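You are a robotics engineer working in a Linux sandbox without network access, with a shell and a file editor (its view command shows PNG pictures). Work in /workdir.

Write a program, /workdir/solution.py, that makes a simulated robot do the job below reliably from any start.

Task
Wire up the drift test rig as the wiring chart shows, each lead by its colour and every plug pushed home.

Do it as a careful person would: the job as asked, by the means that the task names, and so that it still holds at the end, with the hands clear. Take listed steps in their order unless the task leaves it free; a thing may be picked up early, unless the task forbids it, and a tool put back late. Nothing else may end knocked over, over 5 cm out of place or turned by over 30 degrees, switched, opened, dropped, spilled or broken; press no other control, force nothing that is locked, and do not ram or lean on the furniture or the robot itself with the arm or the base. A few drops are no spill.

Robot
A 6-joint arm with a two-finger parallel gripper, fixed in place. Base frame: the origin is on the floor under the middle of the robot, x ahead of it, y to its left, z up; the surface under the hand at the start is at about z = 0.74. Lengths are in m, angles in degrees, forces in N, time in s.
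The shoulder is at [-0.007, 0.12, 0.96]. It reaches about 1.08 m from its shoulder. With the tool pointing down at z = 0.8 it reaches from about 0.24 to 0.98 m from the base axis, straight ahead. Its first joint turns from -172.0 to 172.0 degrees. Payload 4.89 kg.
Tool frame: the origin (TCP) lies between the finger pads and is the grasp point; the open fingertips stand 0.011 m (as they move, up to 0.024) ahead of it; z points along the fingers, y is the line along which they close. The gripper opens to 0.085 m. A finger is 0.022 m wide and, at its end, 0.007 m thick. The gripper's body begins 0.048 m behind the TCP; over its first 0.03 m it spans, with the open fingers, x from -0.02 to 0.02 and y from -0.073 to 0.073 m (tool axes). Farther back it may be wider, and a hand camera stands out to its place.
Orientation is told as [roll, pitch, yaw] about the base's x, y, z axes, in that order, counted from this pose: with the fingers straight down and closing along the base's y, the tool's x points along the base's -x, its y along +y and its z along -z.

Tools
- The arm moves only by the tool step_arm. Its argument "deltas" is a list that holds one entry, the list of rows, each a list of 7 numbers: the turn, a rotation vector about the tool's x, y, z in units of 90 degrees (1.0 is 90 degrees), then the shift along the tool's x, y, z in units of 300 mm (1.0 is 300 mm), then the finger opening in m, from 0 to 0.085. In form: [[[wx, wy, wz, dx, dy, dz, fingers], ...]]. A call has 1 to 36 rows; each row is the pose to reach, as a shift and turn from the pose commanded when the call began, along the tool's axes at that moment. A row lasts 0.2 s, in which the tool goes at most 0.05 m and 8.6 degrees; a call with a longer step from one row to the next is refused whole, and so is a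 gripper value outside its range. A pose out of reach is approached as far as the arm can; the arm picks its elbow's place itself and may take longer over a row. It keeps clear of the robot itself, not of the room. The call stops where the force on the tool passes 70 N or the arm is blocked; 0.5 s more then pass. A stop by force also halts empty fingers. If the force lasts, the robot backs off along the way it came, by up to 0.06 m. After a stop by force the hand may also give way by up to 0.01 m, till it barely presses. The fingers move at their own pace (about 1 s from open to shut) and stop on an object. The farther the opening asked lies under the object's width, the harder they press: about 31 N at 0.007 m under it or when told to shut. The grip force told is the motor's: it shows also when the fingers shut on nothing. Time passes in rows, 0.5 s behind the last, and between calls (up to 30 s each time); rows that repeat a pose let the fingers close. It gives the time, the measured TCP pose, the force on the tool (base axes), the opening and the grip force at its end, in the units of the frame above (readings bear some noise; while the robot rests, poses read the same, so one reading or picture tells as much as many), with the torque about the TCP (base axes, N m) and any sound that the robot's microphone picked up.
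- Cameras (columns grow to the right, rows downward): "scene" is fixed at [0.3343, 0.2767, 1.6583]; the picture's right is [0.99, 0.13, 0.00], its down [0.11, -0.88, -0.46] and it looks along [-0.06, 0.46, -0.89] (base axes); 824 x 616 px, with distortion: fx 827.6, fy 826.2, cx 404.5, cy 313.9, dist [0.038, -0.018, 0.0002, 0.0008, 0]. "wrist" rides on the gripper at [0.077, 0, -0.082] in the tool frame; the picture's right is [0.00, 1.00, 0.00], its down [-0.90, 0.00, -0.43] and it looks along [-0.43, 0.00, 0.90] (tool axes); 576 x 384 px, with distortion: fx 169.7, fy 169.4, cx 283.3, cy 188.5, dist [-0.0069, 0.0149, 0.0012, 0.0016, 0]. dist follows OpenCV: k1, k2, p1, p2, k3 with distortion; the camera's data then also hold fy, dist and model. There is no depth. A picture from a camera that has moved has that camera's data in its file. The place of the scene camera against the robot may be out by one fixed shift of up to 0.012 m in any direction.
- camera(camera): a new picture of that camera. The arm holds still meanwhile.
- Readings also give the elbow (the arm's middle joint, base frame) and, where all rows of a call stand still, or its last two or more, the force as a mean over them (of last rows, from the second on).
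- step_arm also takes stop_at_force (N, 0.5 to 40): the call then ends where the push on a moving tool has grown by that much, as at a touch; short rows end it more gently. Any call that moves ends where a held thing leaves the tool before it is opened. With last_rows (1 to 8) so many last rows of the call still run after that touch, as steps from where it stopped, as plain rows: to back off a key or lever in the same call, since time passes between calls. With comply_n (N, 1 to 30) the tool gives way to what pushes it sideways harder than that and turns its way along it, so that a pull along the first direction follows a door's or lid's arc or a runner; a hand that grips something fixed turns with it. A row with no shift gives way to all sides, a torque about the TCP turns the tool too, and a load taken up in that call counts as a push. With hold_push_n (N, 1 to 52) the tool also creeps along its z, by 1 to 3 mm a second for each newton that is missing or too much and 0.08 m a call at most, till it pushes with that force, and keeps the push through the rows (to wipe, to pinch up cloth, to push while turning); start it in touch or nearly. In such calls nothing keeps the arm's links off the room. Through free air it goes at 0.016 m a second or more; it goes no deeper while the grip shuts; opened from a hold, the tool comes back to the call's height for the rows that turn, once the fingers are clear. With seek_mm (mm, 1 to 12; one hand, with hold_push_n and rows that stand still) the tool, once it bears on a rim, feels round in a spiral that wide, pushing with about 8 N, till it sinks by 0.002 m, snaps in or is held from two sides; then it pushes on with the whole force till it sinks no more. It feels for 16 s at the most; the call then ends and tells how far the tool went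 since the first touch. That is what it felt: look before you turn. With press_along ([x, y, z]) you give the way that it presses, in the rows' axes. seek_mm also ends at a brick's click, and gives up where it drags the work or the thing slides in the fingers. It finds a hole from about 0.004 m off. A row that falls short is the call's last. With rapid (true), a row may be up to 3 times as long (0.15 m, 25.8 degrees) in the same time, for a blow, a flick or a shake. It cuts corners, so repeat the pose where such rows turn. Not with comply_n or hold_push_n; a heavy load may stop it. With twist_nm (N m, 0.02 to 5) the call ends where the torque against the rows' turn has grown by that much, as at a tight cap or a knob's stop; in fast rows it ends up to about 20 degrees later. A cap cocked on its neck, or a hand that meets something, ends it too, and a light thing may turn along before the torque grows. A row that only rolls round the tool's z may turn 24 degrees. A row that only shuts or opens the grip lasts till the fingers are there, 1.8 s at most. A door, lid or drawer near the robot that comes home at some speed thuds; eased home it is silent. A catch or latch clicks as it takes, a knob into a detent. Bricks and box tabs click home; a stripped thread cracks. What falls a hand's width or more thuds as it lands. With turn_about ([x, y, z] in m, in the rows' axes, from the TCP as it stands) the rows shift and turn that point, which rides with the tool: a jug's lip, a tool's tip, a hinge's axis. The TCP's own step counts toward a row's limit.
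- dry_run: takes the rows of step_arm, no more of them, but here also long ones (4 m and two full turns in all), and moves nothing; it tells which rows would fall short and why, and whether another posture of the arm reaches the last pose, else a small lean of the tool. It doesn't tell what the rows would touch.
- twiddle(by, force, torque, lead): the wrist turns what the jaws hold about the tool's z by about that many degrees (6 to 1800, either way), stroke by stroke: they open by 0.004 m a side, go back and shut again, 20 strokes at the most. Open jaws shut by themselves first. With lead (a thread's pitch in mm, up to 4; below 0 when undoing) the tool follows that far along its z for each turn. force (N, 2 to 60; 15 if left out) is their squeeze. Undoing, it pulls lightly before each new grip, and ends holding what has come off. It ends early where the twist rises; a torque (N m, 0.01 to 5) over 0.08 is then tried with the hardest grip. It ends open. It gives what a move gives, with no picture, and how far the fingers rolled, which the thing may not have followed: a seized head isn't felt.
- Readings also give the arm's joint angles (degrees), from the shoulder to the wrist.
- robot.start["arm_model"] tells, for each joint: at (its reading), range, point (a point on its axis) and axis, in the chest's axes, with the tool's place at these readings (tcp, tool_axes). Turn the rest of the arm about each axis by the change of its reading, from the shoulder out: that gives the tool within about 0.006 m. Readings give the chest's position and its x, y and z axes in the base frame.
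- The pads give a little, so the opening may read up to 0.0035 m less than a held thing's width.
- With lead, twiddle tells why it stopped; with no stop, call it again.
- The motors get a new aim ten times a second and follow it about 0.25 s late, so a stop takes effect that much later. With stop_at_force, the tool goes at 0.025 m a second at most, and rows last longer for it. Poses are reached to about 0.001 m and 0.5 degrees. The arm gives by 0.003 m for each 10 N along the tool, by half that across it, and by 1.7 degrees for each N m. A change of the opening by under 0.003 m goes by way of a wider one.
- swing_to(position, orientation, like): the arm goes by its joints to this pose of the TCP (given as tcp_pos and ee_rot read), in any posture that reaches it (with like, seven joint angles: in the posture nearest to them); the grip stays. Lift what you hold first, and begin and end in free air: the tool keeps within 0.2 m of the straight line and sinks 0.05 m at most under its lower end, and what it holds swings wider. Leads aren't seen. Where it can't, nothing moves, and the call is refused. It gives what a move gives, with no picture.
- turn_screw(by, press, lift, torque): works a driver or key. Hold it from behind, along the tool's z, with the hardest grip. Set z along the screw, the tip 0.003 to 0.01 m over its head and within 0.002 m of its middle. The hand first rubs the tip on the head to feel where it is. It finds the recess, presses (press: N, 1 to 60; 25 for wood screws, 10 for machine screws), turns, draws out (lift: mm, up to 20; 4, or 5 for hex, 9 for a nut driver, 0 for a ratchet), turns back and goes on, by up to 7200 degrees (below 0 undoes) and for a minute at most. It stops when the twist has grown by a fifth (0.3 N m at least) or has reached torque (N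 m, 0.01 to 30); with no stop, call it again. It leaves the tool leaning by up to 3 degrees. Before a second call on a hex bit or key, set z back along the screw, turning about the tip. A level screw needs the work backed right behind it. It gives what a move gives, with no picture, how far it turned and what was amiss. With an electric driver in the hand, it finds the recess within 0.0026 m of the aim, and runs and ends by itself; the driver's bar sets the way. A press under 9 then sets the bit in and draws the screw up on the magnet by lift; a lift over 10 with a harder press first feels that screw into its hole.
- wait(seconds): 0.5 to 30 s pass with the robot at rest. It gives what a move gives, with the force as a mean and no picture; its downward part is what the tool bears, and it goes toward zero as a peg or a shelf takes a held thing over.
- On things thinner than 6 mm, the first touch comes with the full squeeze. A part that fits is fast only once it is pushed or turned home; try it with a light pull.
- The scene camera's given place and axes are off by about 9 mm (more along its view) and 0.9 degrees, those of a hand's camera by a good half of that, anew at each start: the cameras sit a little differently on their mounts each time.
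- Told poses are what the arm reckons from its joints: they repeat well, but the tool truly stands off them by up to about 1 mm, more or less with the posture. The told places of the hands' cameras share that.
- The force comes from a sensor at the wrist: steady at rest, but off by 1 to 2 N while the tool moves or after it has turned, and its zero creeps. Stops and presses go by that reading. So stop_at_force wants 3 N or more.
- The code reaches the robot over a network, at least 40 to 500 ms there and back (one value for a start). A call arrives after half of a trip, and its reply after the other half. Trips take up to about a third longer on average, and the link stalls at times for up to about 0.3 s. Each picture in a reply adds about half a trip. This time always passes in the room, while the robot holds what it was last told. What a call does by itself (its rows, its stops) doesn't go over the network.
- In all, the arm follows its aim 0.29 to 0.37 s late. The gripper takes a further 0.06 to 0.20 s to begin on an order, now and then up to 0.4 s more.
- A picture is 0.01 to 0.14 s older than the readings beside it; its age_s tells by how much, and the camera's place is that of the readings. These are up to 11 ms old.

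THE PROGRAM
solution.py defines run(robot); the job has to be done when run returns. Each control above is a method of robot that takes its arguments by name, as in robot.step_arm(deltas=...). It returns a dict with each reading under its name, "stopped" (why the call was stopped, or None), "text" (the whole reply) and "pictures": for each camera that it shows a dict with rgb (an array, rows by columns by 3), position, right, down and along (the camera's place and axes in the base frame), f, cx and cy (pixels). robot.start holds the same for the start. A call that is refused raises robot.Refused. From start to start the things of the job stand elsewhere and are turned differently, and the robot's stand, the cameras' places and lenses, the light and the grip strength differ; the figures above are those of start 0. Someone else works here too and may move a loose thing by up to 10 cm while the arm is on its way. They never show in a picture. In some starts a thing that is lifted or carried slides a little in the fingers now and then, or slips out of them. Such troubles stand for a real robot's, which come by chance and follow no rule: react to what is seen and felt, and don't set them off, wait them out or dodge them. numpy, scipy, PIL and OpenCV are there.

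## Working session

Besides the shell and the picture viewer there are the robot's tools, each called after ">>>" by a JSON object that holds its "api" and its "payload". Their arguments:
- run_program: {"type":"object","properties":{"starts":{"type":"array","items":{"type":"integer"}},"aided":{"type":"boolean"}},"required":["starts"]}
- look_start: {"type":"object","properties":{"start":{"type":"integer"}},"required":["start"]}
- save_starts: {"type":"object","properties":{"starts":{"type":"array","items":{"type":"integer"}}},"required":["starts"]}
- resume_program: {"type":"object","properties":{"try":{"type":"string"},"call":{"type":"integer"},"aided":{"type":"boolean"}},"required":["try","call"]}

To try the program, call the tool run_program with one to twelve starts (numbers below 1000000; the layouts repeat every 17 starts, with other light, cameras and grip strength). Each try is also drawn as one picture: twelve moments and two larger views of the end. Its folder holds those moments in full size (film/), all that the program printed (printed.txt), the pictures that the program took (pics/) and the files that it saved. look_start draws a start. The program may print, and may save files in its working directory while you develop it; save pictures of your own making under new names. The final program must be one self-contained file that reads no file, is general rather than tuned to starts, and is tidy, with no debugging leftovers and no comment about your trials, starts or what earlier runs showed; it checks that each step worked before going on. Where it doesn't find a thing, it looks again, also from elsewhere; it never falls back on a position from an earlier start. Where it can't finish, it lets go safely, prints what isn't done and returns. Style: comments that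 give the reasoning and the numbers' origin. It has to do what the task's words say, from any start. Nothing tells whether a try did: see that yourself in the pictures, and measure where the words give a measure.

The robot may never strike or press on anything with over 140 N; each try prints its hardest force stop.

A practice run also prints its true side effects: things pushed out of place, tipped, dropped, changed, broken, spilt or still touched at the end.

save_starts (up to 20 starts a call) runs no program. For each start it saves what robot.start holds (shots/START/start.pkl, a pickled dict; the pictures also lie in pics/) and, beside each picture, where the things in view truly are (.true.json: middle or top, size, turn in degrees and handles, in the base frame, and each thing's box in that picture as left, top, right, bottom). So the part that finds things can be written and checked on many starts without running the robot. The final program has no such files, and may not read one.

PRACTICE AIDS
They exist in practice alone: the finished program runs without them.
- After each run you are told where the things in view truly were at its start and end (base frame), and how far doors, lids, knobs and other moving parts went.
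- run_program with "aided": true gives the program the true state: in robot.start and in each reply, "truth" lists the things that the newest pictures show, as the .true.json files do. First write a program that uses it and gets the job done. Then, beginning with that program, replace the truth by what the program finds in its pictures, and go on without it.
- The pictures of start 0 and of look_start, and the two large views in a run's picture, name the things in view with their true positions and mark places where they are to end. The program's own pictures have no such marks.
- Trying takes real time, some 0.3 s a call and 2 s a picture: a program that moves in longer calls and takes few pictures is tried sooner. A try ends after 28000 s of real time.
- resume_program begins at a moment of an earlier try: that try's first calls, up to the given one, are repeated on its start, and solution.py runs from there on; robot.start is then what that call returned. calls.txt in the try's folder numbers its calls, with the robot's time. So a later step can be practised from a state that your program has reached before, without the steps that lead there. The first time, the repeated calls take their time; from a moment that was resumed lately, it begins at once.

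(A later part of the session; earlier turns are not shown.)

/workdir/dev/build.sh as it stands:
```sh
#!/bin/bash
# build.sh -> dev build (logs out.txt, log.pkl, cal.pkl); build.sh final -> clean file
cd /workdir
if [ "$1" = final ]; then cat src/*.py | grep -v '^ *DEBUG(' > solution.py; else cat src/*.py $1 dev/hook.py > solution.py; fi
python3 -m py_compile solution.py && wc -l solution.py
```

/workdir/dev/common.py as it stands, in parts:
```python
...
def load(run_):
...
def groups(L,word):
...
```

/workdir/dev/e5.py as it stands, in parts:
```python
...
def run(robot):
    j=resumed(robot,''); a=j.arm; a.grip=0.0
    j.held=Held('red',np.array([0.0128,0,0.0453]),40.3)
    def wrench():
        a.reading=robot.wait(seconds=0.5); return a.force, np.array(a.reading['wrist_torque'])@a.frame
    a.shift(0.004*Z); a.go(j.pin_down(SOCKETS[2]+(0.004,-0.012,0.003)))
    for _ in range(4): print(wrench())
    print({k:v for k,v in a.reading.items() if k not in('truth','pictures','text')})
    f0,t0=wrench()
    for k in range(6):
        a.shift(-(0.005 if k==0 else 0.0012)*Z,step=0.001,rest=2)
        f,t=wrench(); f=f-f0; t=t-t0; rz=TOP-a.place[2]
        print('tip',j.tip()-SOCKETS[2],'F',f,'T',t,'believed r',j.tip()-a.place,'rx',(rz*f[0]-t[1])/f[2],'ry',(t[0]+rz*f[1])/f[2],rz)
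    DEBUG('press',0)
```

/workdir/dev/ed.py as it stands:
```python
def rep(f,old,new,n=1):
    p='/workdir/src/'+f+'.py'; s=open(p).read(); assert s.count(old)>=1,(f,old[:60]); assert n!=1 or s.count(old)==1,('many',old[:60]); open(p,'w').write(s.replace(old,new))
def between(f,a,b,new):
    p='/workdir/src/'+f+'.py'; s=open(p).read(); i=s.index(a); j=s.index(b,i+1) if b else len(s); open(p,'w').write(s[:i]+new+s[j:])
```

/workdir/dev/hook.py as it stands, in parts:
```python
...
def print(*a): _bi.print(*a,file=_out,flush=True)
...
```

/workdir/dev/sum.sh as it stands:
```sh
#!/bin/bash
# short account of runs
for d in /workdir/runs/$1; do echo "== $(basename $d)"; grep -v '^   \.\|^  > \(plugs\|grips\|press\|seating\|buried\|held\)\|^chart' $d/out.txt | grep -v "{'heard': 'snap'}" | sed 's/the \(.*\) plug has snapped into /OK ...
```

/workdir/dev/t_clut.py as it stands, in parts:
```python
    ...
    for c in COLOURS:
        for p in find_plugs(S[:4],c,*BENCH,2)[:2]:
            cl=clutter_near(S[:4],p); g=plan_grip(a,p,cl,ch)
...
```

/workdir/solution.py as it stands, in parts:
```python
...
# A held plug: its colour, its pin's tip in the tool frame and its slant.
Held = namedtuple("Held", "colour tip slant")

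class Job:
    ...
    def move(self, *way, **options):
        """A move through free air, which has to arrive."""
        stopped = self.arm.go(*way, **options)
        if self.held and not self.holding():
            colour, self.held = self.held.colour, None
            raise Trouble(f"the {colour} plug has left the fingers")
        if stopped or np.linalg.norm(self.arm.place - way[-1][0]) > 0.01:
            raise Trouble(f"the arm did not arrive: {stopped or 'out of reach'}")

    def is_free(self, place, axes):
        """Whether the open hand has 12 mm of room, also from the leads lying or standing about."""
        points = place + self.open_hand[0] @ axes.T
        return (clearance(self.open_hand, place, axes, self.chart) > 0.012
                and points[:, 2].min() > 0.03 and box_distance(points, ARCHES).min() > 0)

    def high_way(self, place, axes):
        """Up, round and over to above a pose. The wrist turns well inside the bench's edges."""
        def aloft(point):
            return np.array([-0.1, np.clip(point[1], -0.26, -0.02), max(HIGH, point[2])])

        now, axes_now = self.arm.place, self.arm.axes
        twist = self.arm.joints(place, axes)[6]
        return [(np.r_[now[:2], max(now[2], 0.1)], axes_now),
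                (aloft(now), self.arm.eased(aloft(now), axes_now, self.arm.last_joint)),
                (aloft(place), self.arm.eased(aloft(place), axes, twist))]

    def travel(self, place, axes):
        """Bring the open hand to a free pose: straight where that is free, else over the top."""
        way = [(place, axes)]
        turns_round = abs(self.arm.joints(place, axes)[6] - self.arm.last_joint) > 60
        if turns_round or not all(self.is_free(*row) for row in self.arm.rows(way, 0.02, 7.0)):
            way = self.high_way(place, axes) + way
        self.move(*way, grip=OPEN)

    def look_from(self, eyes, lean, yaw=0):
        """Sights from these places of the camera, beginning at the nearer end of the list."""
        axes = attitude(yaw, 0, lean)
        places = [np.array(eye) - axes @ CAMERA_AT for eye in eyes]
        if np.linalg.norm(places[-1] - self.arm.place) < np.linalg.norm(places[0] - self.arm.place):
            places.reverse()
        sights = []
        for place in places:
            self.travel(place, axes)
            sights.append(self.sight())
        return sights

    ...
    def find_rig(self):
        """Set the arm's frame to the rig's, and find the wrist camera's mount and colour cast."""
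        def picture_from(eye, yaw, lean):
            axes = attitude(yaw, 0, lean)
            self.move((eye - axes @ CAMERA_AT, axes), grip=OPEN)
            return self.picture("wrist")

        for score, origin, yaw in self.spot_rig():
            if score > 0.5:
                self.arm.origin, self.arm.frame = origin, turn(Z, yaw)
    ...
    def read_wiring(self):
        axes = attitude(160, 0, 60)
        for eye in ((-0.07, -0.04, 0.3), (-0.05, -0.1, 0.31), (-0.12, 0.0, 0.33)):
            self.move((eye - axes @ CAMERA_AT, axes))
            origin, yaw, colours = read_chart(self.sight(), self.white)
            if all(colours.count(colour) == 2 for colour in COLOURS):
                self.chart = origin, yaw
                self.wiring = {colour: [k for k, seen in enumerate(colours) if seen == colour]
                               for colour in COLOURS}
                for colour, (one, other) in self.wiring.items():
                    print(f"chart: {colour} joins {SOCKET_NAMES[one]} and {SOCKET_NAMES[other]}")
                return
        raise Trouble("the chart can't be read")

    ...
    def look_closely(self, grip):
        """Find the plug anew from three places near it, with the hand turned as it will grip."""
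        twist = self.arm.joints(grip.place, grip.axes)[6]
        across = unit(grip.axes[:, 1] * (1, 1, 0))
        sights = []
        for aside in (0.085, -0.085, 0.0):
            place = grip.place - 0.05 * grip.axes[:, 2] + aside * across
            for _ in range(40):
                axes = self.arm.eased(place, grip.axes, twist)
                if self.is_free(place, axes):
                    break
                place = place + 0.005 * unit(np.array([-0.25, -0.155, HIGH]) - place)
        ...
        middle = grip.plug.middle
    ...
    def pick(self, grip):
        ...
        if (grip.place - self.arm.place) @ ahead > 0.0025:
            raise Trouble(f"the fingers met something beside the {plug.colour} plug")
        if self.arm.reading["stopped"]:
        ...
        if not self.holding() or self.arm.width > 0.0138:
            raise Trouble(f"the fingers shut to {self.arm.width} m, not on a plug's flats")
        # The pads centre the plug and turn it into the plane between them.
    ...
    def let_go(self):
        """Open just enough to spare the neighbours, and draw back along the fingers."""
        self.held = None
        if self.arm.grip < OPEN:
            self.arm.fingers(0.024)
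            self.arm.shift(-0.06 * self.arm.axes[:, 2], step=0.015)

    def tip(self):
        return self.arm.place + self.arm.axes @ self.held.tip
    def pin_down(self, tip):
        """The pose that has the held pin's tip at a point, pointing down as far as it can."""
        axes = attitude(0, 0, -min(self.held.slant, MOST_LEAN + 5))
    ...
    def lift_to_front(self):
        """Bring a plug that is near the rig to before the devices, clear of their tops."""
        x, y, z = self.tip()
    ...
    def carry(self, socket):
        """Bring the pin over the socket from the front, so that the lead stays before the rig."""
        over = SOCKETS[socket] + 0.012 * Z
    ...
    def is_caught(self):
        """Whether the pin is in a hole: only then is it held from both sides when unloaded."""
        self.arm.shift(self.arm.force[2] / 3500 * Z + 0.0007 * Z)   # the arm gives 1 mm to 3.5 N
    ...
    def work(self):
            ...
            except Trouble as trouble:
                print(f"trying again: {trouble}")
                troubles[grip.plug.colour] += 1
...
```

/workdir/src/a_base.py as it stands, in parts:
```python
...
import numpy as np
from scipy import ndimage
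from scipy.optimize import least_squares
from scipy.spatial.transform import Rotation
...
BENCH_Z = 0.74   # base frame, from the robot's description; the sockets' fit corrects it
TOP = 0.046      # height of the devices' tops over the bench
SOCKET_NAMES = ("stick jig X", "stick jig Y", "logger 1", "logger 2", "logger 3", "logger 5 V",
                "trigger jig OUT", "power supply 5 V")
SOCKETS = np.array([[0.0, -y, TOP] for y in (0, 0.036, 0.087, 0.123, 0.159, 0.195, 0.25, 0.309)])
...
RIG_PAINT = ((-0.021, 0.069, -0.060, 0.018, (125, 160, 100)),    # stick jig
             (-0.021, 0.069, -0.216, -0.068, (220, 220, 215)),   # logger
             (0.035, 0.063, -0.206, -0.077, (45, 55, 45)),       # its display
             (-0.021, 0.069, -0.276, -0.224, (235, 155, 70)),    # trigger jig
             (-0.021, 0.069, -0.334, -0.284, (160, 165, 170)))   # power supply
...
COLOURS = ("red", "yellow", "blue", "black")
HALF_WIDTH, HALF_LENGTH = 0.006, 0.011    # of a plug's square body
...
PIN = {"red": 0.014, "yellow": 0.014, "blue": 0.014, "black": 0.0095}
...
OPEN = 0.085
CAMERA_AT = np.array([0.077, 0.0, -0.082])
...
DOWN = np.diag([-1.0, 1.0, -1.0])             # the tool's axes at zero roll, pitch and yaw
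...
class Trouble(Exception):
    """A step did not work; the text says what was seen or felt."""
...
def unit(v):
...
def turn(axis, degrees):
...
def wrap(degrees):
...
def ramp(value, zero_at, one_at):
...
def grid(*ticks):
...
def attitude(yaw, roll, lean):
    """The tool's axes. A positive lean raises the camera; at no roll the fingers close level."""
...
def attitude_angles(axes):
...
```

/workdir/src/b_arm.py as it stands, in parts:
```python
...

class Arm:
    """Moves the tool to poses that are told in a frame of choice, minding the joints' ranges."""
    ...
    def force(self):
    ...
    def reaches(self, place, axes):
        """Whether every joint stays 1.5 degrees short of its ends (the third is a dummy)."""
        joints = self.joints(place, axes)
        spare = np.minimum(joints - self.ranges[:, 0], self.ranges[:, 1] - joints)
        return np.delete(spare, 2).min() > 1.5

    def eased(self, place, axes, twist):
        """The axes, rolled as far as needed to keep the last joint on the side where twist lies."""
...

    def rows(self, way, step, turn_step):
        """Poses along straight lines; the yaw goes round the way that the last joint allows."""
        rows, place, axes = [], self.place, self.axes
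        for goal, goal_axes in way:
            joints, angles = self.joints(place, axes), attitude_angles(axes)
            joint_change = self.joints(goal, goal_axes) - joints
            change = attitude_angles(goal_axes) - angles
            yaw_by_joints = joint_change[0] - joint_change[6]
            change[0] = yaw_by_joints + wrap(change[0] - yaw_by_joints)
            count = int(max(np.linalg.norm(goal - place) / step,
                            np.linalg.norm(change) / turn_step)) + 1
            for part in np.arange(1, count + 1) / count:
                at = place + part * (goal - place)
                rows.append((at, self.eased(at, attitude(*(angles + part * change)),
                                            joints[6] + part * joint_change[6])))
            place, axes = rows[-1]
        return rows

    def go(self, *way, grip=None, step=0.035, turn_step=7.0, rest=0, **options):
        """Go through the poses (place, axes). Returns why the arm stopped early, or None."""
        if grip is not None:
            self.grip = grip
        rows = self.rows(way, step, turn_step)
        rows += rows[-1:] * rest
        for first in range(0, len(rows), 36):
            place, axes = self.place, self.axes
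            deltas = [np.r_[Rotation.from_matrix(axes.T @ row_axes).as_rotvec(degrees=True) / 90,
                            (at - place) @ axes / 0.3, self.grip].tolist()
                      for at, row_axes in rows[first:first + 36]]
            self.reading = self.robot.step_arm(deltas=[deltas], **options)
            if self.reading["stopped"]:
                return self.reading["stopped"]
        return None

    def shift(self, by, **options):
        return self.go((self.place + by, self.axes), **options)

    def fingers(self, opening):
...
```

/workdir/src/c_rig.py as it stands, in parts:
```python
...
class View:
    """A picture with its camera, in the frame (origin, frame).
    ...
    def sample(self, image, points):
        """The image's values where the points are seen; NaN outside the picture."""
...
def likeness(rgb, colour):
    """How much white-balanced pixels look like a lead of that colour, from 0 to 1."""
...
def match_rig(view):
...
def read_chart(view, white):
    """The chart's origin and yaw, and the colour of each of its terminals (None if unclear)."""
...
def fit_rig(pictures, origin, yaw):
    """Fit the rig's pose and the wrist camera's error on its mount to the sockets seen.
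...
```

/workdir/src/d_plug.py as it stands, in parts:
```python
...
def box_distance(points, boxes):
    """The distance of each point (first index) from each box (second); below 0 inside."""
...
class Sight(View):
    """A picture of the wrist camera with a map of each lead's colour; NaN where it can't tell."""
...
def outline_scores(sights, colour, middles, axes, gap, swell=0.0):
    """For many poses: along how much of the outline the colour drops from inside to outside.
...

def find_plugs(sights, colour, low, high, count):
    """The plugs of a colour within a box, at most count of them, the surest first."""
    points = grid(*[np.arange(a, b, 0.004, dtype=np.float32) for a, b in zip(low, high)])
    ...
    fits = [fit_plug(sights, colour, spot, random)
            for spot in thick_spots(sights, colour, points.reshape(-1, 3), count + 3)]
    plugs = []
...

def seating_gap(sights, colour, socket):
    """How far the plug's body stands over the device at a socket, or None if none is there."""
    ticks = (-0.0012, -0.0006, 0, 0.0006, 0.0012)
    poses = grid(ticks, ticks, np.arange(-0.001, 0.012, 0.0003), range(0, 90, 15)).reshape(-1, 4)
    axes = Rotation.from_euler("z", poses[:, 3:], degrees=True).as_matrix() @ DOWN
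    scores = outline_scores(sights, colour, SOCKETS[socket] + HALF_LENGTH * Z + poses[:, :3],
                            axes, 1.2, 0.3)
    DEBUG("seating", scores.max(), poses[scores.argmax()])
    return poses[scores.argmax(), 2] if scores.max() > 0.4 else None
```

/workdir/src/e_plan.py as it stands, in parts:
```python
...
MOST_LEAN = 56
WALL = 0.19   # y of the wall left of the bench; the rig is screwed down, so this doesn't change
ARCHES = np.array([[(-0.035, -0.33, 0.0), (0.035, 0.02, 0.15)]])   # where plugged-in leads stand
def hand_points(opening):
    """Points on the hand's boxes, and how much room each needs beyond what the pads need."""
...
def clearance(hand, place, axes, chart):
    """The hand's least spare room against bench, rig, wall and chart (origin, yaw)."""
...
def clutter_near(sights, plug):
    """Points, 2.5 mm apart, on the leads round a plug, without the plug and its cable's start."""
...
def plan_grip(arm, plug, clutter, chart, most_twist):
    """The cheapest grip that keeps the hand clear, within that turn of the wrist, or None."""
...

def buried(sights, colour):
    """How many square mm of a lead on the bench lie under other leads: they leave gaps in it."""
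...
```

View /workdir/v/a.png

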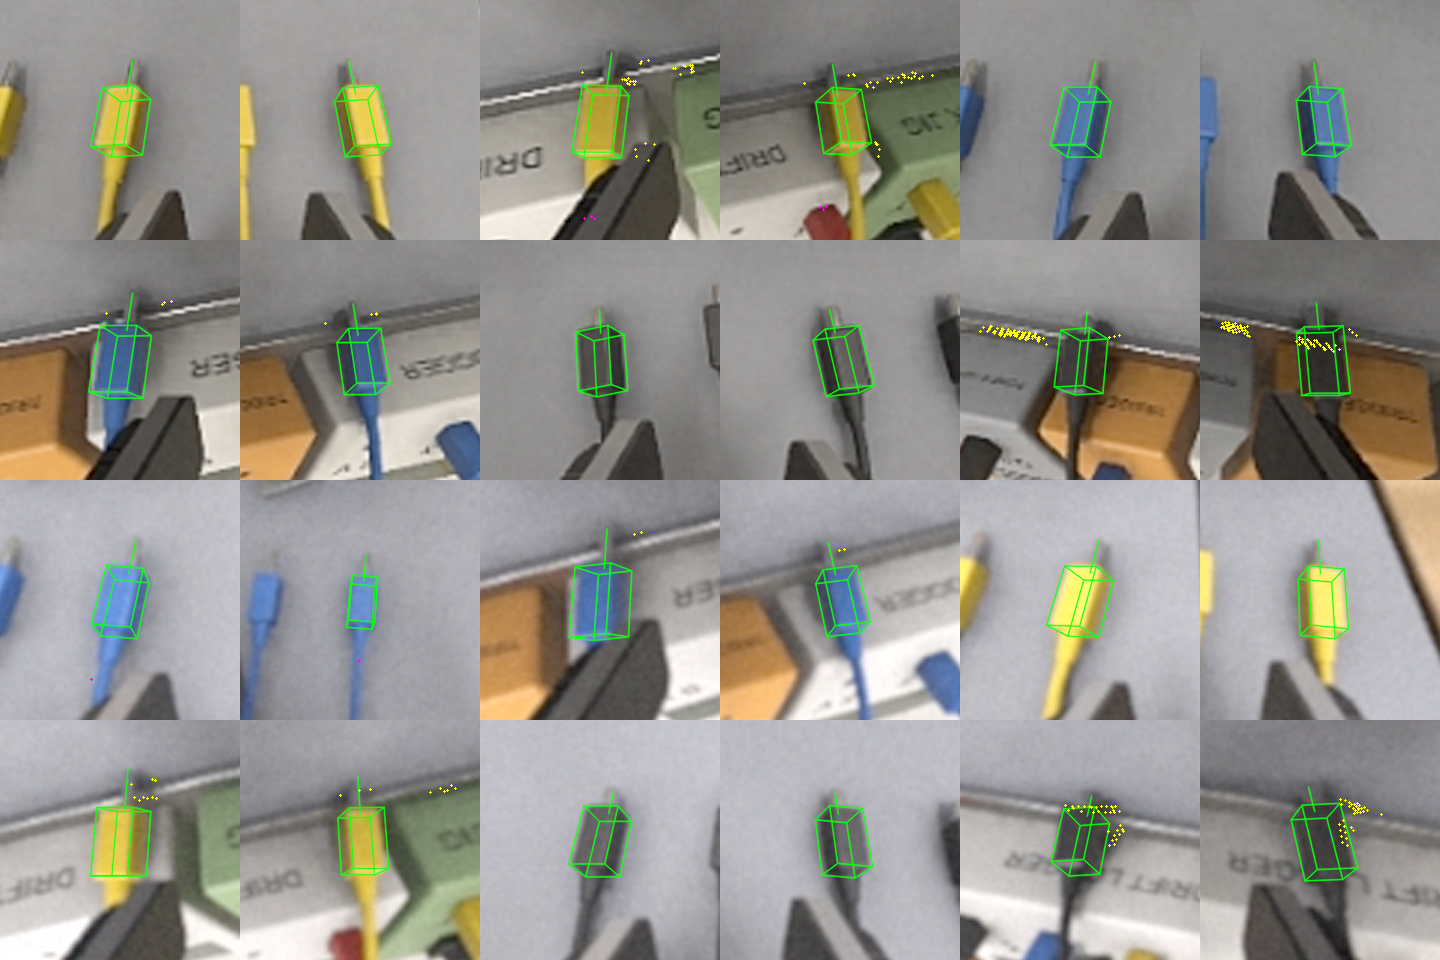

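```bash
cd /workdir && python3 - <<'EOF'
exec(open('/workdir/dev/ed.py').read())
rep('b_arm','''        """Whether every joint stays 1.5 degrees short of its ends (the third is a dummy)."""''','''        """Whether every joint stays 1.5 degrees short of its ends (the third is a dummy)."""''')
rep('b_arm','''        return np.delete(spare, 2).min() > 1.5
''','''        return np.delete(spare, 2).min() > 1.5 and joints[3] > LEAST_ELBOW

    def drawn_in(self, place, axes):
        """The place, drawn toward the robot as far as needed to keep the elbow bent."""
        inward = unit(((self.foot - self.origin) @ self.frame - place) * (1, 1, 0))
        for _ in range(50):
            if self.joints(place, axes)[3] > LEAST_ELBOW:
                break
            place = place + 0.003 * inward
        return place
''')
rep('b_arm','''class Arm:''','''LEAST_ELBOW = 14   # a straighter elbow has to swing fast for the last few mm of reach


class Arm:''')
between('b_arm','    def rows(self','    def shift(','''    def rows(self, way, step, turn_step):
        """Poses along straight lines; the yaw goes round the way that the last joint allows."""
        rows, place, axes = [], self.place, self.axes
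        for goal, goal_axes in way:
            joints, angles = self.joints(place, axes), attitude_angles(axes)
            joint_change = self.joints(goal, goal_axes) - joints
            change = attitude_angles(goal_axes) - angles
            yaw_by_joints = joint_change[0] - joint_change[6]
            change[0] = yaw_by_joints + wrap(change[0] - yaw_by_joints)
            count = int(max(np.linalg.norm(goal - place) / step,
                            np.linalg.norm(change) / turn_step)) + 1
            for part in np.arange(1, count + 1) / count:
                at = place + part * (goal - place)
                turned = self.eased(at, attitude(*(angles + part * change)),
                                    joints[6] + part * joint_change[6])
                rows.append((self.drawn_in(at, turned), turned))
            place, axes = rows[-1]
        return rows

    def go(self, *way, grip=None, step=0.035, turn_step=7.0, rest=0, **options):
        """Go through the poses (place, axes). Returns why the arm did not get there, or None."""
        if grip is not None:
            self.grip = grip
        rows = self.rows(way, step, turn_step)
        rows += rows[-1:] * rest
        for first in range(0, len(rows), 36):
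            place, axes = self.place, self.axes
            deltas = [np.r_[Rotation.from_matrix(axes.T @ row_axes).as_rotvec(degrees=True) / 90,
                            (at - place) @ axes / 0.3, self.grip].tolist()
                      for at, row_axes in rows[first:first + 36]]
            self.reading = self.robot.step_arm(deltas=[deltas], **options)
            if self.reading["stopped"]:
                return self.reading["stopped"]
        return "out of reach" if np.linalg.norm(self.place - rows[-1][0]) > 0.01 else None

''')
between('e_plan','def buried(',None,'''def lies_open(sights, plugs):
    """Whether a sight shows a lead's colour from plug to plug: then no other lies across it."""
    for sight in sights:
        _, patches = cv2.connectedComponents(np.uint8(sight.maps[plugs[0].colour] > 0.2))
        ends = sight.sample(np.float32(patches), np.array([plug.middle for plug in plugs]))
        if len(ends) == 2 and ends[0] == ends[1] > 0:
            return True
    return False


def outskirts(plug):
    """A plug's middle, and about where its cable runs: straight back for 0.1 m to the bend."""
    return plug.middle - np.outer((0.0, 0.05, 0.1), plug.axes[:, 2])


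''')
between('d_plug','def seating_gap(',None,'''def seating_gap(sights, colour, socket):
    """How far the plug's body stands over the device at a socket, or None if none is there."""
    ticks = (-0.001, 0, 0.001)
    poses = grid(ticks, ticks, np.arange(0, 0.012, 0.0004), range(0, 90, 15), (-0.6, 0.3))
    poses = poses.reshape(-1, 5)
    axes = Rotation.from_euler("z", poses[:, 3:4], degrees=True).as_matrix() @ DOWN
    scores = outline_scores(sights, colour, SOCKETS[socket] + HALF_LENGTH * Z + poses[:, :3],
                            axes, 1.5, poses[:, 4])
    DEBUG("seating", scores.max(), poses[scores.argmax()])
    return poses[scores.argmax(), 2] if scores.max() > 0.35 else None


''')
rep('a_base','from scipy import ndimage\n','')
EOF
cat > /tmp/t.py <<'EOF'
exec(open('/workdir/dev/common.py').read())
col=['red','yellow','red','yellow','blue','black','blue','black']
out=[]
DEBUG=lambda n,s,p: out.append(f'{s:.2f}/{p[2]*1000:.1f}')
for r in ['008_start2','008_start3','008_start4']:
    L,S,a,w=load(r)
    for ks in groups(L,'look_at_socket'):
        ss=[S(k) for k in ks]; out.clear(); rng=range(4) if ss[1].eye[1]>-0.14 else range(4,8)
        for k in rng: seating_gap(ss,col[k],k)
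        print(r,ks,rng,out)
EOF
python3 /tmp/t.py
```

```text
008_start2 [14, 15, 16] range(0, 4) ['0.00/8.4', '0.02/6.8', '0.28/0.8', '0.01/2.0']
008_start2 [28, 29, 30] range(0, 4) ['0.00/11.2', '0.02/1.6', '0.74/1.2', '0.01/1.6']
008_start2 [43, 44, 45] range(0, 4) ['0.78/2.0', '0.74/1.2', '0.38/3.6', '0.01/3.2']
008_start2 [58, 59, 60] range(4, 8) ['0.73/1.6', '0.13/3.6', '0.00/10.8', '0.12/0.4']
008_start2 [73, 74, 75] range(4, 8) ['0.79/1.2', '0.09/0.0', '0.40/0.8', '0.85/0.0']
008_start2 [80, 81, 82] range(0, 4) ['0.75/1.6', '0.60/1.2', '0.62/0.0', '0.68/0.4']
008_start2 [83, 84, 85] range(4, 8) ['0.77/1.6', '0.59/0.0', '0.57/2.0', '0.87/1.2']
008_start3 [14, 15, 16] range(0, 4) ['0.00/11.6', '0.03/0.0', '0.73/1.2', '0.00/10.0']
008_start3 [29, 30, 31] range(0, 4) ['0.77/1.2', '0.70/1.2', '0.39/3.6', '0.00/11.6']
008_start3 [44, 45, 46] range(4, 8) ['0.00/11.6', '0.78/0.4', '0.00/11.2', '0.11/2.0']
008_start3 [60, 61, 62] range(4, 8) ['0.70/1.2', '0.51/0.0', '0.00/10.0', '0.92/2.0']
008_start3 [67, 68, 69] range(0, 4) ['0.74/0.8', '0.63/2.0', '0.63/0.4', '0.70/1.6']
008_start3 [70, 71, 72] range(4, 8) ['0.75/1.6', '0.58/0.0', '0.57/2.0', '0.93/0.4']
008_start3 [73, 74, 75] range(4, 8) ['0.70/1.2', '0.54/0.4', '0.58/1.6', '0.93/2.0']
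008_start3 [80, 81, 82] range(0, 4) ['0.73/1.6', '0.61/1.2', '0.62/1.6', '0.69/1.6']
008_start3 [86, 87, 88] range(4, 8) ['0.71/1.6', '0.55/0.0', '0.58/1.2', '0.92/1.6']
008_start3 [93, 94, 95] range(0, 4) ['0.72/2.4', '0.63/1.2', '0.61/1.2', '0.70/1.6']
008_start3 [99, 100, 101] range(0, 4) ['0.73/1.2', '0.62/0.8', '0.62/1.6', '0.71/2.0']
008_start3 [102, 103, 104] range(4, 8) ['0.75/2.0', '0.57/0.0', '0.54/2.4', '0.91/0.4']
008_start3 [105, 106, 107] range(4, 8) ['0.70/2.4', '0.54/0.0', '0.58/2.0', '0.93/2.0']
008_start3 [112, 113, 114] range(0, 4) ['0.73/2.0', '0.62/1.6', '0.62/1.2', '0.70/1.6']
008_start3 [115, 116, 117] range(4, 8) ['0.76/1.6', '0.58/2.0', '0.57/1.6', '0.92/0.4']
008_start4 [14, 15, 16] range(0, 4) ['0.73/2.0', '0.02/4.4', '0.00/11.6', '0.00/10.0']
008_start4 [29, 30, 31] range(4, 8) ['0.67/1.6', '0.11/0.0', '0.00/10.4', '0.07/0.8']
008_start4 [44, 45, 46] range(0, 4) ['0.75/2.0', '0.70/1.6', '0.37/2.0', '0.00/7.6']
008_start4 [61, 62, 63] range(4, 8) ['0.75/1.6', '0.80/0.0', '0.49/3.2', '0.09/1.2']
008_start4 [69, 70, 71] range(0, 4) ['0.74/2.4', '0.58/1.6', '0.59/1.6', '0.63/1.2']
008_start4 [72, 73, 74] range(4, 8) ['0.74/2.0', '0.58/0.0', '0.52/2.0', '0.85/2.0']
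008_start4 [75, 76, 77] range(4, 8) ['0.67/1.6', '0.56/0.0', '0.54/3.6', '0.88/0.0']
008_start4 [82, 83, 84] range(0, 4) ['0.73/1.6', '0.59/0.0', '0.60/2.0', '0.64/1.6']
008_start4 [85, 86, 87] range(4, 8) ['0.74/1.6', '0.58/0.4', '0.51/1.6', '0.84/2.4']
```

```bash
cd /workdir && cp -r src /tmp/src_v1 && python3 - <<'EOF'
exec(open('/workdir/dev/ed.py').read())
rep('d_plug','''    return poses[scores.argmax(), 2] if scores.max() > 0.35 else None''','''    return poses[scores > scores.max() - 0.03, 2].mean() if scores.max() > 0.33 else None''')
EOF
cat > src/f_job.py <<'EOF'
# ---------------------------------------------------------------------------------------------
# The job

HIGH = 0.21    # at this height the tool clears the leads' arches, and a dangling plug the bench
BENCH = (-0.31, -0.5, 0.006), (0.1, 0.18, 0.11)   # the box in which plugs are looked for
SURE = 0.5     # plugs score 0.6 to 0.9, cables and shadows mostly under 0.4
STIFFNESS = 10 / 0.003   # N/m along the tool, from the robot's description
ROUNDS = 24    # eight plugs, and two more goes for each
# Where the pin's tip is felt for, in mm from where it should be: a hole takes it from 2 mm off.
# The pads fix a plug sideways but let it turn between them, so most steps go along x.
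PROBES = ((0, 0), (-2.7, 0), (2.7, 0), (-5.4, 0),
          (-1.3, 2.2), (-1.3, -2.2), (1.3, 2.2), (1.3, -2.2))

# A held plug: its colour, its pin's tip in the tool frame and its slant.
Held = namedtuple("Held", "colour tip slant")


class Job:
    def __init__(self, robot):
        self.robot = robot
        self.arm = Arm(robot)
        self.open_hand = hand_points(OPEN)
        self.mount, self.white = np.zeros(6), np.ones(3)
        self.chart = None
        self.wiring = []     # the colour that the chart gives each socket
        self.home = set()    # the sockets whose plugs are home
        self.loose = {colour: [] for colour in COLOURS}   # the other plugs, as last seen
        self.troubles = dict.fromkeys(COLOURS, 0)         # failed goes since a lead's last success
        self.held = None

    # Moving and looking

    def picture(self, camera):
        return self.robot.camera(camera=camera)["pictures"][camera]

    def sight(self):
        return Sight(self.picture("wrist"), self.mount, self.arm, self.white)

    def check_hold(self):
        """The fingers stand 12 mm apart on a plug's body, and under 8 on its relief or cable."""
        if self.held and self.arm.width < 0.0085:
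            colour, self.held = self.held.colour, None
            raise Trouble(f"the {colour} plug has left the fingers")

    def move(self, *way, **options):
        """A move through free air, which has to arrive."""
        stopped = self.arm.go(*way, **options)
        self.check_hold()
        if stopped:
            raise Trouble(f"the arm did not arrive: {stopped}")

    def is_free(self, place, axes):
        """Whether the open hand has 12 mm of room, also from the leads lying or standing about."""
        points = place + self.open_hand[0] @ axes.T
        return (clearance(self.open_hand, place, axes, self.chart) > 0.012
                and points[:, 2].min() > 0.03 and box_distance(points, ARCHES).min() > 0)

    def high_way(self, place, axes):
        """Up, round and over to above a pose. The wrist turns well inside the bench's edges."""
        def aloft(point):
            return np.array([-0.11, np.clip(point[1], -0.26, -0.02), max(HIGH, point[2])])

        now, axes_now = self.arm.place, self.arm.axes
        twist = self.arm.joints(place, axes)[6]
        return [(np.r_[now[:2], max(now[2], 0.1)], axes_now),
                (aloft(now), self.arm.eased(aloft(now), axes_now, self.arm.last_joint)),
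                (aloft(place), self.arm.eased(aloft(place), axes, twist))]

    def travel(self, place, axes):
        """Bring the open hand to a free pose: straight where that is free, else over the top."""
        way = [(place, axes)]
        turns_round = abs(self.arm.joints(place, axes)[6] - self.arm.last_joint) > 60
        if turns_round or not all(self.is_free(*row) for row in self.arm.rows(way, 0.02, 7.0)):
            way = self.high_way(place, axes) + way
        self.move(*way, grip=OPEN)

    def look_from(self, eyes, lean):
        """Sights from these places of the camera, beginning at the nearer end of the list."""
        axes = attitude(0, 0, lean)
        places = [np.array(eye) - axes @ CAMERA_AT for eye in eyes]
        if np.linalg.norm(places[-1] - self.arm.place) < np.linalg.norm(places[0] - self.arm.place):
            places.reverse()
        sights = []
        for place in places:
            self.travel(place, axes)
            sights.append(self.sight())
        return sights

    def look_at_bench(self, aside=0.0):
        return self.look_from([(-0.17, aside - 0.3, 0.24), (-0.12, aside - 0.2, 0.27),
                               (-0.18, aside - 0.12, 0.24), (-0.15, aside - 0.02, 0.24)], 5)

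    def look_at_sockets(self, sockets):
        left, right = SOCKETS[min(sockets), 1] + 0.05, SOCKETS[max(sockets), 1] - 0.06
        return self.look_from([(-0.185, left, 0.12), (-0.165, (left + right) / 2, 0.17),
                               (-0.185, right, 0.12)], -30)

    # Getting to know the place

    def spot_rig(self):
        """Rough poses of the rig: from the first pictures, then from places round about."""
        for picture in self.robot.start["pictures"].values():
            yield match_rig(View(picture))
        ahead = np.degrees(np.arctan2(*self.robot.start["tcp_pos"][1::-1]))
        for aside in (15, -20, 45):
            self.arm.origin, self.arm.frame = BENCH_Z * Z, turn(Z, ahead + aside)
            self.move((np.array([0.55, 0.0, 0.33]), attitude(0, 0, -15)), grip=OPEN)
            for camera in ("wrist", "scene"):
                yield match_rig(View(self.picture(camera)))

    def find_rig(self):
        """Set the arm's frame to the rig's, and find the wrist camera's mount and colour cast."""
        def picture_from(eye, yaw, lean):
            axes = attitude(yaw, 0, lean)
            self.move((eye - axes @ CAMERA_AT, axes), grip=OPEN)
            return self.picture("wrist")

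        for score, origin, yaw in self.spot_rig():
            if score < 0.5:
                continue
            self.arm.origin, self.arm.frame = origin, turn(Z, yaw)
            pictures = [picture_from((-0.14, -0.155, 0.31), 0, 0)]
            score, origin, yaw = match_rig(View(pictures[0]))
            if score < 0.6:
                continue
            self.arm.origin, self.arm.frame = origin, turn(Z, yaw)
            # Views with the wrist turned both ways tell a shift of the camera from one of the rig.
            pictures += [picture_from(*pose) for pose in (
                ((-0.15, -0.25, 0.15), 0, -30), ((-0.15, -0.06, 0.15), 0, -30),
                ((-0.05, -0.155, 0.24), 80, 0), ((-0.04, -0.2, 0.19), 150, 40))]
            origin, yaw, mount, agreeing = fit_rig(pictures, origin, yaw)
            if sum(agreeing) >= 24 and min(agreeing) >= 3:
                break
        else:
            raise Trouble("the rig and its sockets can't be made out")
        self.arm.origin, self.arm.frame, self.mount = origin, turn(Z, yaw), mount
        view = View(pictures[0], mount, origin, self.arm.frame)
        logger = grid((-0.012, 0.008), np.arange(-0.2, -0.08, 0.005), [TOP]).reshape(-1, 3)
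        white = np.nanmedian(view.sample(view.rgb, logger), axis=0) / RIG_PAINT[1][4]
        self.white = white / white.mean()
        DEBUG(self, origin, yaw, agreeing)

    def read_wiring(self):
        """Read the chart. A reading counts if it gives each lead just two terminals."""
        axes = attitude(160, 0, 60)
        for eye in ((-0.07, -0.04, 0.3), (-0.05, -0.1, 0.31), (-0.12, 0.0, 0.33)):
            self.move((eye - axes @ CAMERA_AT, axes))
            origin, yaw, colours = read_chart(self.sight(), self.white)
            if all(colours.count(colour) == 2 for colour in COLOURS):
                self.chart, self.wiring = (origin, yaw), colours
                for colour in COLOURS:
                    ends = " and ".join(SOCKET_NAMES[socket] for socket in self.sockets(colour))
                    print(f"chart: {colour} joins {ends}")
                return
        raise Trouble("the chart can't be read")

    # Telling how the leads stand

    def sockets(self, colour):
        return [socket for socket, wanted in enumerate(self.wiring) if wanted == colour]

    def empty(self, colour):
        return [socket for socket in self.sockets(colour) if socket not in self.home]

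    def is_begun(self, colour):
        return len(self.empty(colour)) == 1

    def socket_of(self, plug):
        """The socket of its colour that a plug stands in, or None."""
        for socket in self.sockets(plug.colour):
            off = plug.middle - SOCKETS[socket]
            if (np.hypot(off[0], off[1]) < 0.006 and plug.axes[2, 2] < -0.85
                    and off[2] < HALF_LENGTH + PIN[plug.colour] - 0.002):
                return socket
        return None

    def confirm(self, sights, sockets):
        """Keep only those plugs as home whose bodies are seen down on the device."""
        for socket in self.home.intersection(sockets):
            gap = seating_gap(sights, self.wiring[socket], socket)
            DEBUG("gap", socket, gap)
            # Rounded edges and blur make a seated plug seem to stand up to 3 mm high.
            if gap is None or gap > 0.0045:
                self.home.discard(socket)
                print(f"the {self.wiring[socket]} plug is not seen home in {SOCKET_NAMES[socket]}")

    def is_done(self):
        """Whether all plugs have gone home and a last look still shows them there."""
        for sockets in (range(0, 4), range(4, 8)):
            if len(self.home) == len(SOCKETS):
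                self.confirm(self.look_at_sockets(sockets), sockets)
        return len(self.home) == len(SOCKETS)

    def loose_plugs(self, sights, colour, low, high):
        """Those of a lead's plugs within a box that aren't home."""
        seated = SOCKETS[sorted(self.home)] + HALF_LENGTH * Z
        plugs = [plug for plug in find_plugs(sights, colour, low, high)
                 if np.all(np.linalg.norm(seated - plug.middle, axis=1) > 0.011)]
        DEBUG("plugs", plugs)
        return [plug for plug in plugs[:len(self.empty(colour))] if plug.score > SURE]

    def grips_on(self, sights, plugs, most_twist=360):
        grips = [plan_grip(self.arm, plug, clutter_near(sights, plug), self.chart, most_twist)
                 for plug in plugs]
        DEBUG("grips", grips)
        return [grip for grip in grips if grip]

    def best_grip(self, sights, colours):
        """The grip to go on with among those leads, or None."""
        ranked = []
        for colour in colours:
            plugs = self.loose[colour] = self.loose_plugs(sights, colour, *BENCH)
            for grip in self.grips_on(sights, plugs):
                # A lead on the rig is in the others' way; one under another would drag that along.
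                # A pin that lies across the black cable doesn't show, so black waits a little too.
                on_rig = ramp(outskirts(grip.plug)[:, 0].max(), -0.05, -0.02)
                ranked.append((grip.cost - 10 * on_rig + 6 * (not lies_open(sights, plugs))
                               + 4 * (colour == "black") + 4 * self.troubles[colour]
                               + 8 * ramp(grip.plug.score, SURE + 0.1, SURE), grip))
        DEBUG("ranked", [(grip.plug.colour, round(float(rank), 1)) for rank, grip in ranked])
        return min(ranked, key=lambda pair: pair[0])[1] if ranked else None

    def next_grip(self):
        """A begun lead is finished first. What isn't found from one side is sought from others."""
        for colour in COLOURS:
            if self.is_begun(colour) and self.troubles[colour] % 2 == 0:
                sights = self.look_at_sockets(self.sockets(colour))
                self.confirm(sights, self.sockets(colour))
                if grip := self.best_grip(sights, [colour]):
                    return grip
        for look, where in ((self.look_at_bench, 0.0), (self.look_at_sockets, range(0, 4)),
                            (self.look_at_sockets, range(4, 8)), (self.look_at_bench, -0.07)):
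            if grip := self.best_grip(look(where), filter(self.empty, COLOURS)):
                return grip
        return None

    # Picking up and putting down

    def look_closely(self, grip):
        """Find the plug anew from three places near it, with the hand turned as it will grip."""
        twist = self.arm.joints(grip.place, grip.axes)[6]
        across = unit(grip.axes[:, 1] * (1, 1, 0))
        sights = []
        for aside in (0.08, -0.08, 0.0):
            # Back along the fingers, and so that they don't hide the plug from the camera.
            place = grip.place + grip.axes @ (-0.02, 0.0, -0.05) + aside * across
            for _ in range(40):
                axes = self.arm.eased(place, grip.axes, twist)
                if self.is_free(place, axes):
                    break
                place = place + 0.005 * unit(np.array([-0.25, -0.155, HIGH]) - place)
            self.travel(place, axes)
            sights.append(self.sight())
        colour, middle = grip.plug.colour, grip.plug.middle
        plugs = self.loose_plugs(sights, colour, middle - 0.012, middle + 0.013)
        plugs.sort(key=lambda plug: np.linalg.norm(plug.middle - middle))
        grips = self.grips_on(sights, plugs[:1], most_twist=60)
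        if not grips:
            raise Trouble(f"from near by, no {colour} plug can be gripped where one was seen")
        return grips[0]

    def pick(self, grip):
        plug, ahead = grip.plug, grip.axes[:, 2]
        self.arm.fingers(grip.opening)
        self.move((grip.place - 0.025 * ahead, grip.axes), step=0.02)
        self.arm.go((grip.place, grip.axes), step=0.004, stop_at_force=5)
        if (grip.place - self.arm.place) @ ahead > 0.0025:
            raise Trouble(f"the fingers met something beside the {plug.colour} plug")
        if self.arm.reading["stopped"]:
            self.arm.shift(-0.001 * ahead)
        self.arm.fingers(0.0)
        if abs(self.arm.width - 2 * HALF_WIDTH) > 0.002:
            raise Trouble(f"the fingers shut to {self.arm.width} m, not on a plug's flats")
        # The pads centre the plug and turn it into the plane between them.
        middle = (plug.middle - self.arm.place) @ self.arm.axes * (1, 0, 1)
        pin = unit(plug.axes[:, 2] @ self.arm.axes * (1, 0, 1))
        self.held = Held(plug.colour, middle + (HALF_LENGTH + PIN[plug.colour]) * pin,
                         np.degrees(np.arctan2(pin[0], pin[2])))
        DEBUG("held", self.held)

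    def let_go(self):
        """Open just enough to spare the neighbours, and draw back along the fingers."""
        self.held = None
        if self.arm.grip < OPEN:
            self.arm.fingers(0.024)
            self.arm.shift(-0.06 * self.arm.axes[:, 2], step=0.015)

    def tip(self):
        return self.arm.place + self.arm.axes @ self.held.tip

    def pin_down(self, tip):
        """The pose that has the held pin's tip at a point, pointing down as far as it can."""
        axes = attitude(0, 0, -min(self.held.slant, MOST_LEAN + 2))
        return np.array(tip) - axes @ self.held.tip, axes

    def lift_to_front(self):
        """Bring a plug that is near the rig to before the devices, clear of their tops."""
        x, y, z = self.tip()
        self.move((self.arm.place + 0.008 * Z, self.arm.axes),
                  self.pin_down((min(x, -0.04), y, max(z, TOP) + 0.012)), step=0.015, turn_step=5)

    def free_lane(self):
        """The y at which a lead can lie farthest from the others that are still loose."""
        lanes = np.arange(-0.26, 0.03, 0.02)
        taken = [y for colour in COLOURS if colour != self.held.colour and self.empty(colour)
                 for plug in self.loose[colour] for y in outskirts(plug)[:, 1]]
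        return max(lanes, key=lambda lane: abs(np.r_[taken, -0.36, WALL] - lane).min())

    def put_down(self):
        """Leave the held plug as such plugs lie or stand by themselves, to be picked up anew."""
        colour = self.held.colour
        if self.tip()[0] > -0.03:
            self.lift_to_front()
        if self.is_begun(colour):
            y = SOCKETS[self.sockets(colour), 1].mean()
            self.move(self.pin_down((-0.042, y, TOP + 0.012)), step=0.015)
            place, axes = self.pin_down((-0.04, y, 0.002))
        else:
            axes = attitude(160, 0, min(90 - self.held.slant, MOST_LEAN))
            place = (-0.06, self.free_lane(), HALF_WIDTH + 0.002) - axes @ self.held.tip
            self.move(*self.high_way(place, axes))
        self.move((place + 0.02 * Z, axes), step=0.015)
        self.arm.go((place, axes), step=0.004, stop_at_force=4)
        self.let_go()

    # Plugging in

    def carry(self, socket):
        """Bring the pin over the socket from the front, so that the lead stays before the rig."""
        over = SOCKETS[socket] + 0.012 * Z
        if self.is_begun(self.held.colour):
            self.lift_to_front()
            self.move(self.pin_down(over - 0.04 * X), self.pin_down(over), step=0.015)
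        else:
            # The other plug hangs 58 mm lower: it has to clear the leads on the bench, yet be
            # below the devices' tops when it gets to them.
            before = self.pin_down(SOCKETS[socket] + (-0.065, 0, 0.034))
            self.move(*self.high_way(*before))
            self.move(before, step=0.025)
            self.move(self.pin_down(SOCKETS[socket] + (-0.035, 0, 0.022)), self.pin_down(over),
                      step=0.012)

    def check_colour(self):
        """Look between the pads: a shaded plug may have been taken for the black one."""
        sight = self.sight()
        body = self.tip() + np.outer(PIN[self.held.colour] + np.arange(0.004, 0.02, 0.002), Z)
        votes = {colour: np.nanmean(likeness(sight.sample(sight.rgb, body) / self.white, colour))
                 for colour in COLOURS}
        DEBUG("colour", votes)
        votes["black"] = min(votes["black"], 0.2)   # in the fingers' shade all colours are dark
        if max(votes, key=votes.get) != self.held.colour:
            raise Trouble(f"what the fingers hold doesn't look {self.held.colour}")

    def press(self, by, force):
        """Go down slowly, with a guard. Returns whether the plug snapped in."""
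        self.arm.shift(-by * Z, step=0.0012, stop_at_force=force, rest=1)
        DEBUG("press", self.tip() - (0, 0, TOP), self.arm.force)
        self.check_hold()
        return "snap" in str(self.arm.reading.get("heard"))

    def depth(self):
        return TOP - self.tip()[2]

    def unload(self):
        for _ in range(4):
            if self.arm.force[2] > 2.5:
                self.arm.shift((self.arm.force[2] / STIFFNESS + 0.0005) * Z, rest=1)

    def is_caught(self):
        """Whether the pin is in a hole: only then is it held from both sides when unloaded."""
        self.unload()
        pushes = []
        for by in (0.002, -0.004, 0.002):
            self.arm.shift(by * Y, step=0.002, rest=2)
            pushes.append(self.arm.force)
        DEBUG("caught", pushes)
        # What is left of the load could give as much again by friction.
        return pushes[1][1] - pushes[0][1] > 3.0 + max(pushes[0][2] + pushes[1][2], 0)

    def push_home(self):
        """Push until the plug bears about twice the 9 N that it slides at. Tells if it snapped."""
        snapped = False
        for _ in range(4):
            to_go = max(PIN[self.held.colour] - self.depth(), 0)
            snapped |= self.press(to_go + (24 - self.arm.force[2]) / STIFFNESS, 30)
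            if self.arm.force[2] > 16:
                break
        return snapped

    def seat(self, socket):
        """Push home a pin that has sunk in. Returns whether the plug snapped in.

        A plug held askew by 5 degrees jams half way. Let loose, it stands straight in its hole.
        """
        for _ in range(3):
            if self.push_home():
                return True
            if self.depth() < 0.005 or not self.is_caught():
                return False
            self.arm.fingers(0.018)
            self.arm.go(self.pin_down(np.r_[SOCKETS[socket, :2], self.tip()[2] + 0.001]))
            self.arm.fingers(0.0)
            self.check_hold()
        return False

    def insert(self, socket):
        """Feel for the hole round where it should be, and push the plug home."""
        gripped = self.held
        for x, y in PROBES:
            # A tip that is off along x has mostly swung there, by about 1.5 degrees for each mm.
            self.held = gripped._replace(tip=gripped.tip + (x / 1000, y / 1000, 0) @ self.arm.axes,
                                         slant=gripped.slant - 1.5 * x)
            self.move(self.pin_down(SOCKETS[socket] + 0.008 * Z), step=0.005)
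            self.arm.go(self.pin_down(SOCKETS[socket] + 0.003 * Z), step=0.003, stop_at_force=5,
                        rest=1)
            DEBUG("hover", self.tip() - SOCKETS[socket], self.arm.force)
            self.press(0.008, 14)
            if self.depth() > 0.0018 and self.seat(socket):
                return
            self.unload()
            self.move((self.arm.place + (self.depth() + 0.008) * Z, self.arm.axes), step=0.004)
        self.held = gripped
        raise Trouble(f"the {gripped.colour} plug does not go into {SOCKET_NAMES[socket]}")

    def first_socket(self, grip):
        """The socket from which the lead's U opens toward its other one: tool y will point left."""
        toward = sum((plug.middle - grip.plug.middle) @ grip.axes[:, 1]
                     for plug in self.loose[grip.plug.colour])
        return self.empty(grip.plug.colour)[-1 if toward > 0 else 0]

    def plug_in(self, grip):
        colour, socket = grip.plug.colour, self.socket_of(grip.plug)
        self.pick(grip)
        if socket is not None:
            # It stood in its socket already; if it was past the snap, the depth has to tell.
            if not (self.push_home() or self.depth() > PIN[colour] - 0.003 or self.seat(socket)):
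                self.let_go()
                raise Trouble(f"the {colour} plug sticks in {SOCKET_NAMES[socket]}")
        elif grip.slant > MOST_LEAN:
            self.put_down()
            return
        else:
            socket = self.first_socket(grip)
            self.carry(socket)
            self.check_colour()
            self.insert(socket)
        print(f"the {colour} plug is home in {SOCKET_NAMES[socket]}")
        self.home.add(socket)
        self.troubles[colour] = 0
        self.unload()
        self.let_go()

    # The whole

    def free_hand(self):
        if self.held:
            self.put_down()
        elif self.arm.grip < 0.024 or self.arm.place[2] < 0.05:
            self.let_go()

    def work(self):
        self.find_rig()
        self.read_wiring()
        for _ in range(ROUNDS):
            grip = None
            try:
                self.free_hand()
                if self.is_done():
                    return
                grip = self.next_grip()
                if grip is None:
                    print("no loose plug can be seen and gripped from any side")
                    return
                self.plug_in(self.look_closely(grip))
            except Trouble as trouble:
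                print(f"trying again: {trouble}")
                if grip:
                    self.troubles[grip.plug.colour] += 1

    def stand_clear(self):
        """Leave nothing in the fingers, and the hand well above the leads."""
        try:
            self.free_hand()
        finally:
            if self.held:
                self.let_go()
        if self.chart:
            self.travel(np.array([-0.14, -0.2, HIGH]), attitude(0, 0, -20))


def run(robot):
    job = Job(robot)
    for step in (job.work, job.stand_clear):
        try:
            step()
        except (Trouble, robot.Refused) as trouble:
            print(f"can't go on: {trouble}")
    missing = [name for socket, name in enumerate(SOCKET_NAMES) if socket not in job.home]
    print(f"not done: no plug is home in {', '.join(missing)}" if missing
          else "done: all eight plugs are home, as the chart shows")
EOF
python3 - <<'EOF'
exec(open('/workdir/dev/ed.py').read())
rep('d_plug','''def find_plugs(sights, colour, low, high, count):
    """The plugs of a colour within a box, at most count of them, the surest first."""''','''def find_plugs(sights, colour, low, high):
    """Plugs fitted to the five thickest spots of a colour within a box, the surest first."""''')
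rep('d_plug','count + 3)]','5)]')
# one place that knows whether the fingers are among the leads
rep('f_job','''        if self.arm.grip < OPEN:
            self.arm.fingers(0.024)
            self.arm.shift(-0.06 * self.arm.axes[:, 2], step=0.015)
''','''        self.arm.fingers(0.024)
        self.arm.shift(-0.06 * self.arm.axes[:, 2], step=0.015)
        self.arm.grip = OPEN   # they open fully with the next move
''')
rep('f_job','elif self.arm.grip < 0.024 or self.arm.place[2] < 0.05:','elif self.arm.grip < OPEN:')
EOF
sed -i 's/has snapped into /is home in /; s/\\|held\\)/\\|held\\|ranked\\|colour\\)/' dev/sum.sh; sed -i 's/,\*BENCH,2)/,*BENCH)/' dev/*.py; dev/build.sh
```

```text
1312 solution.py
```

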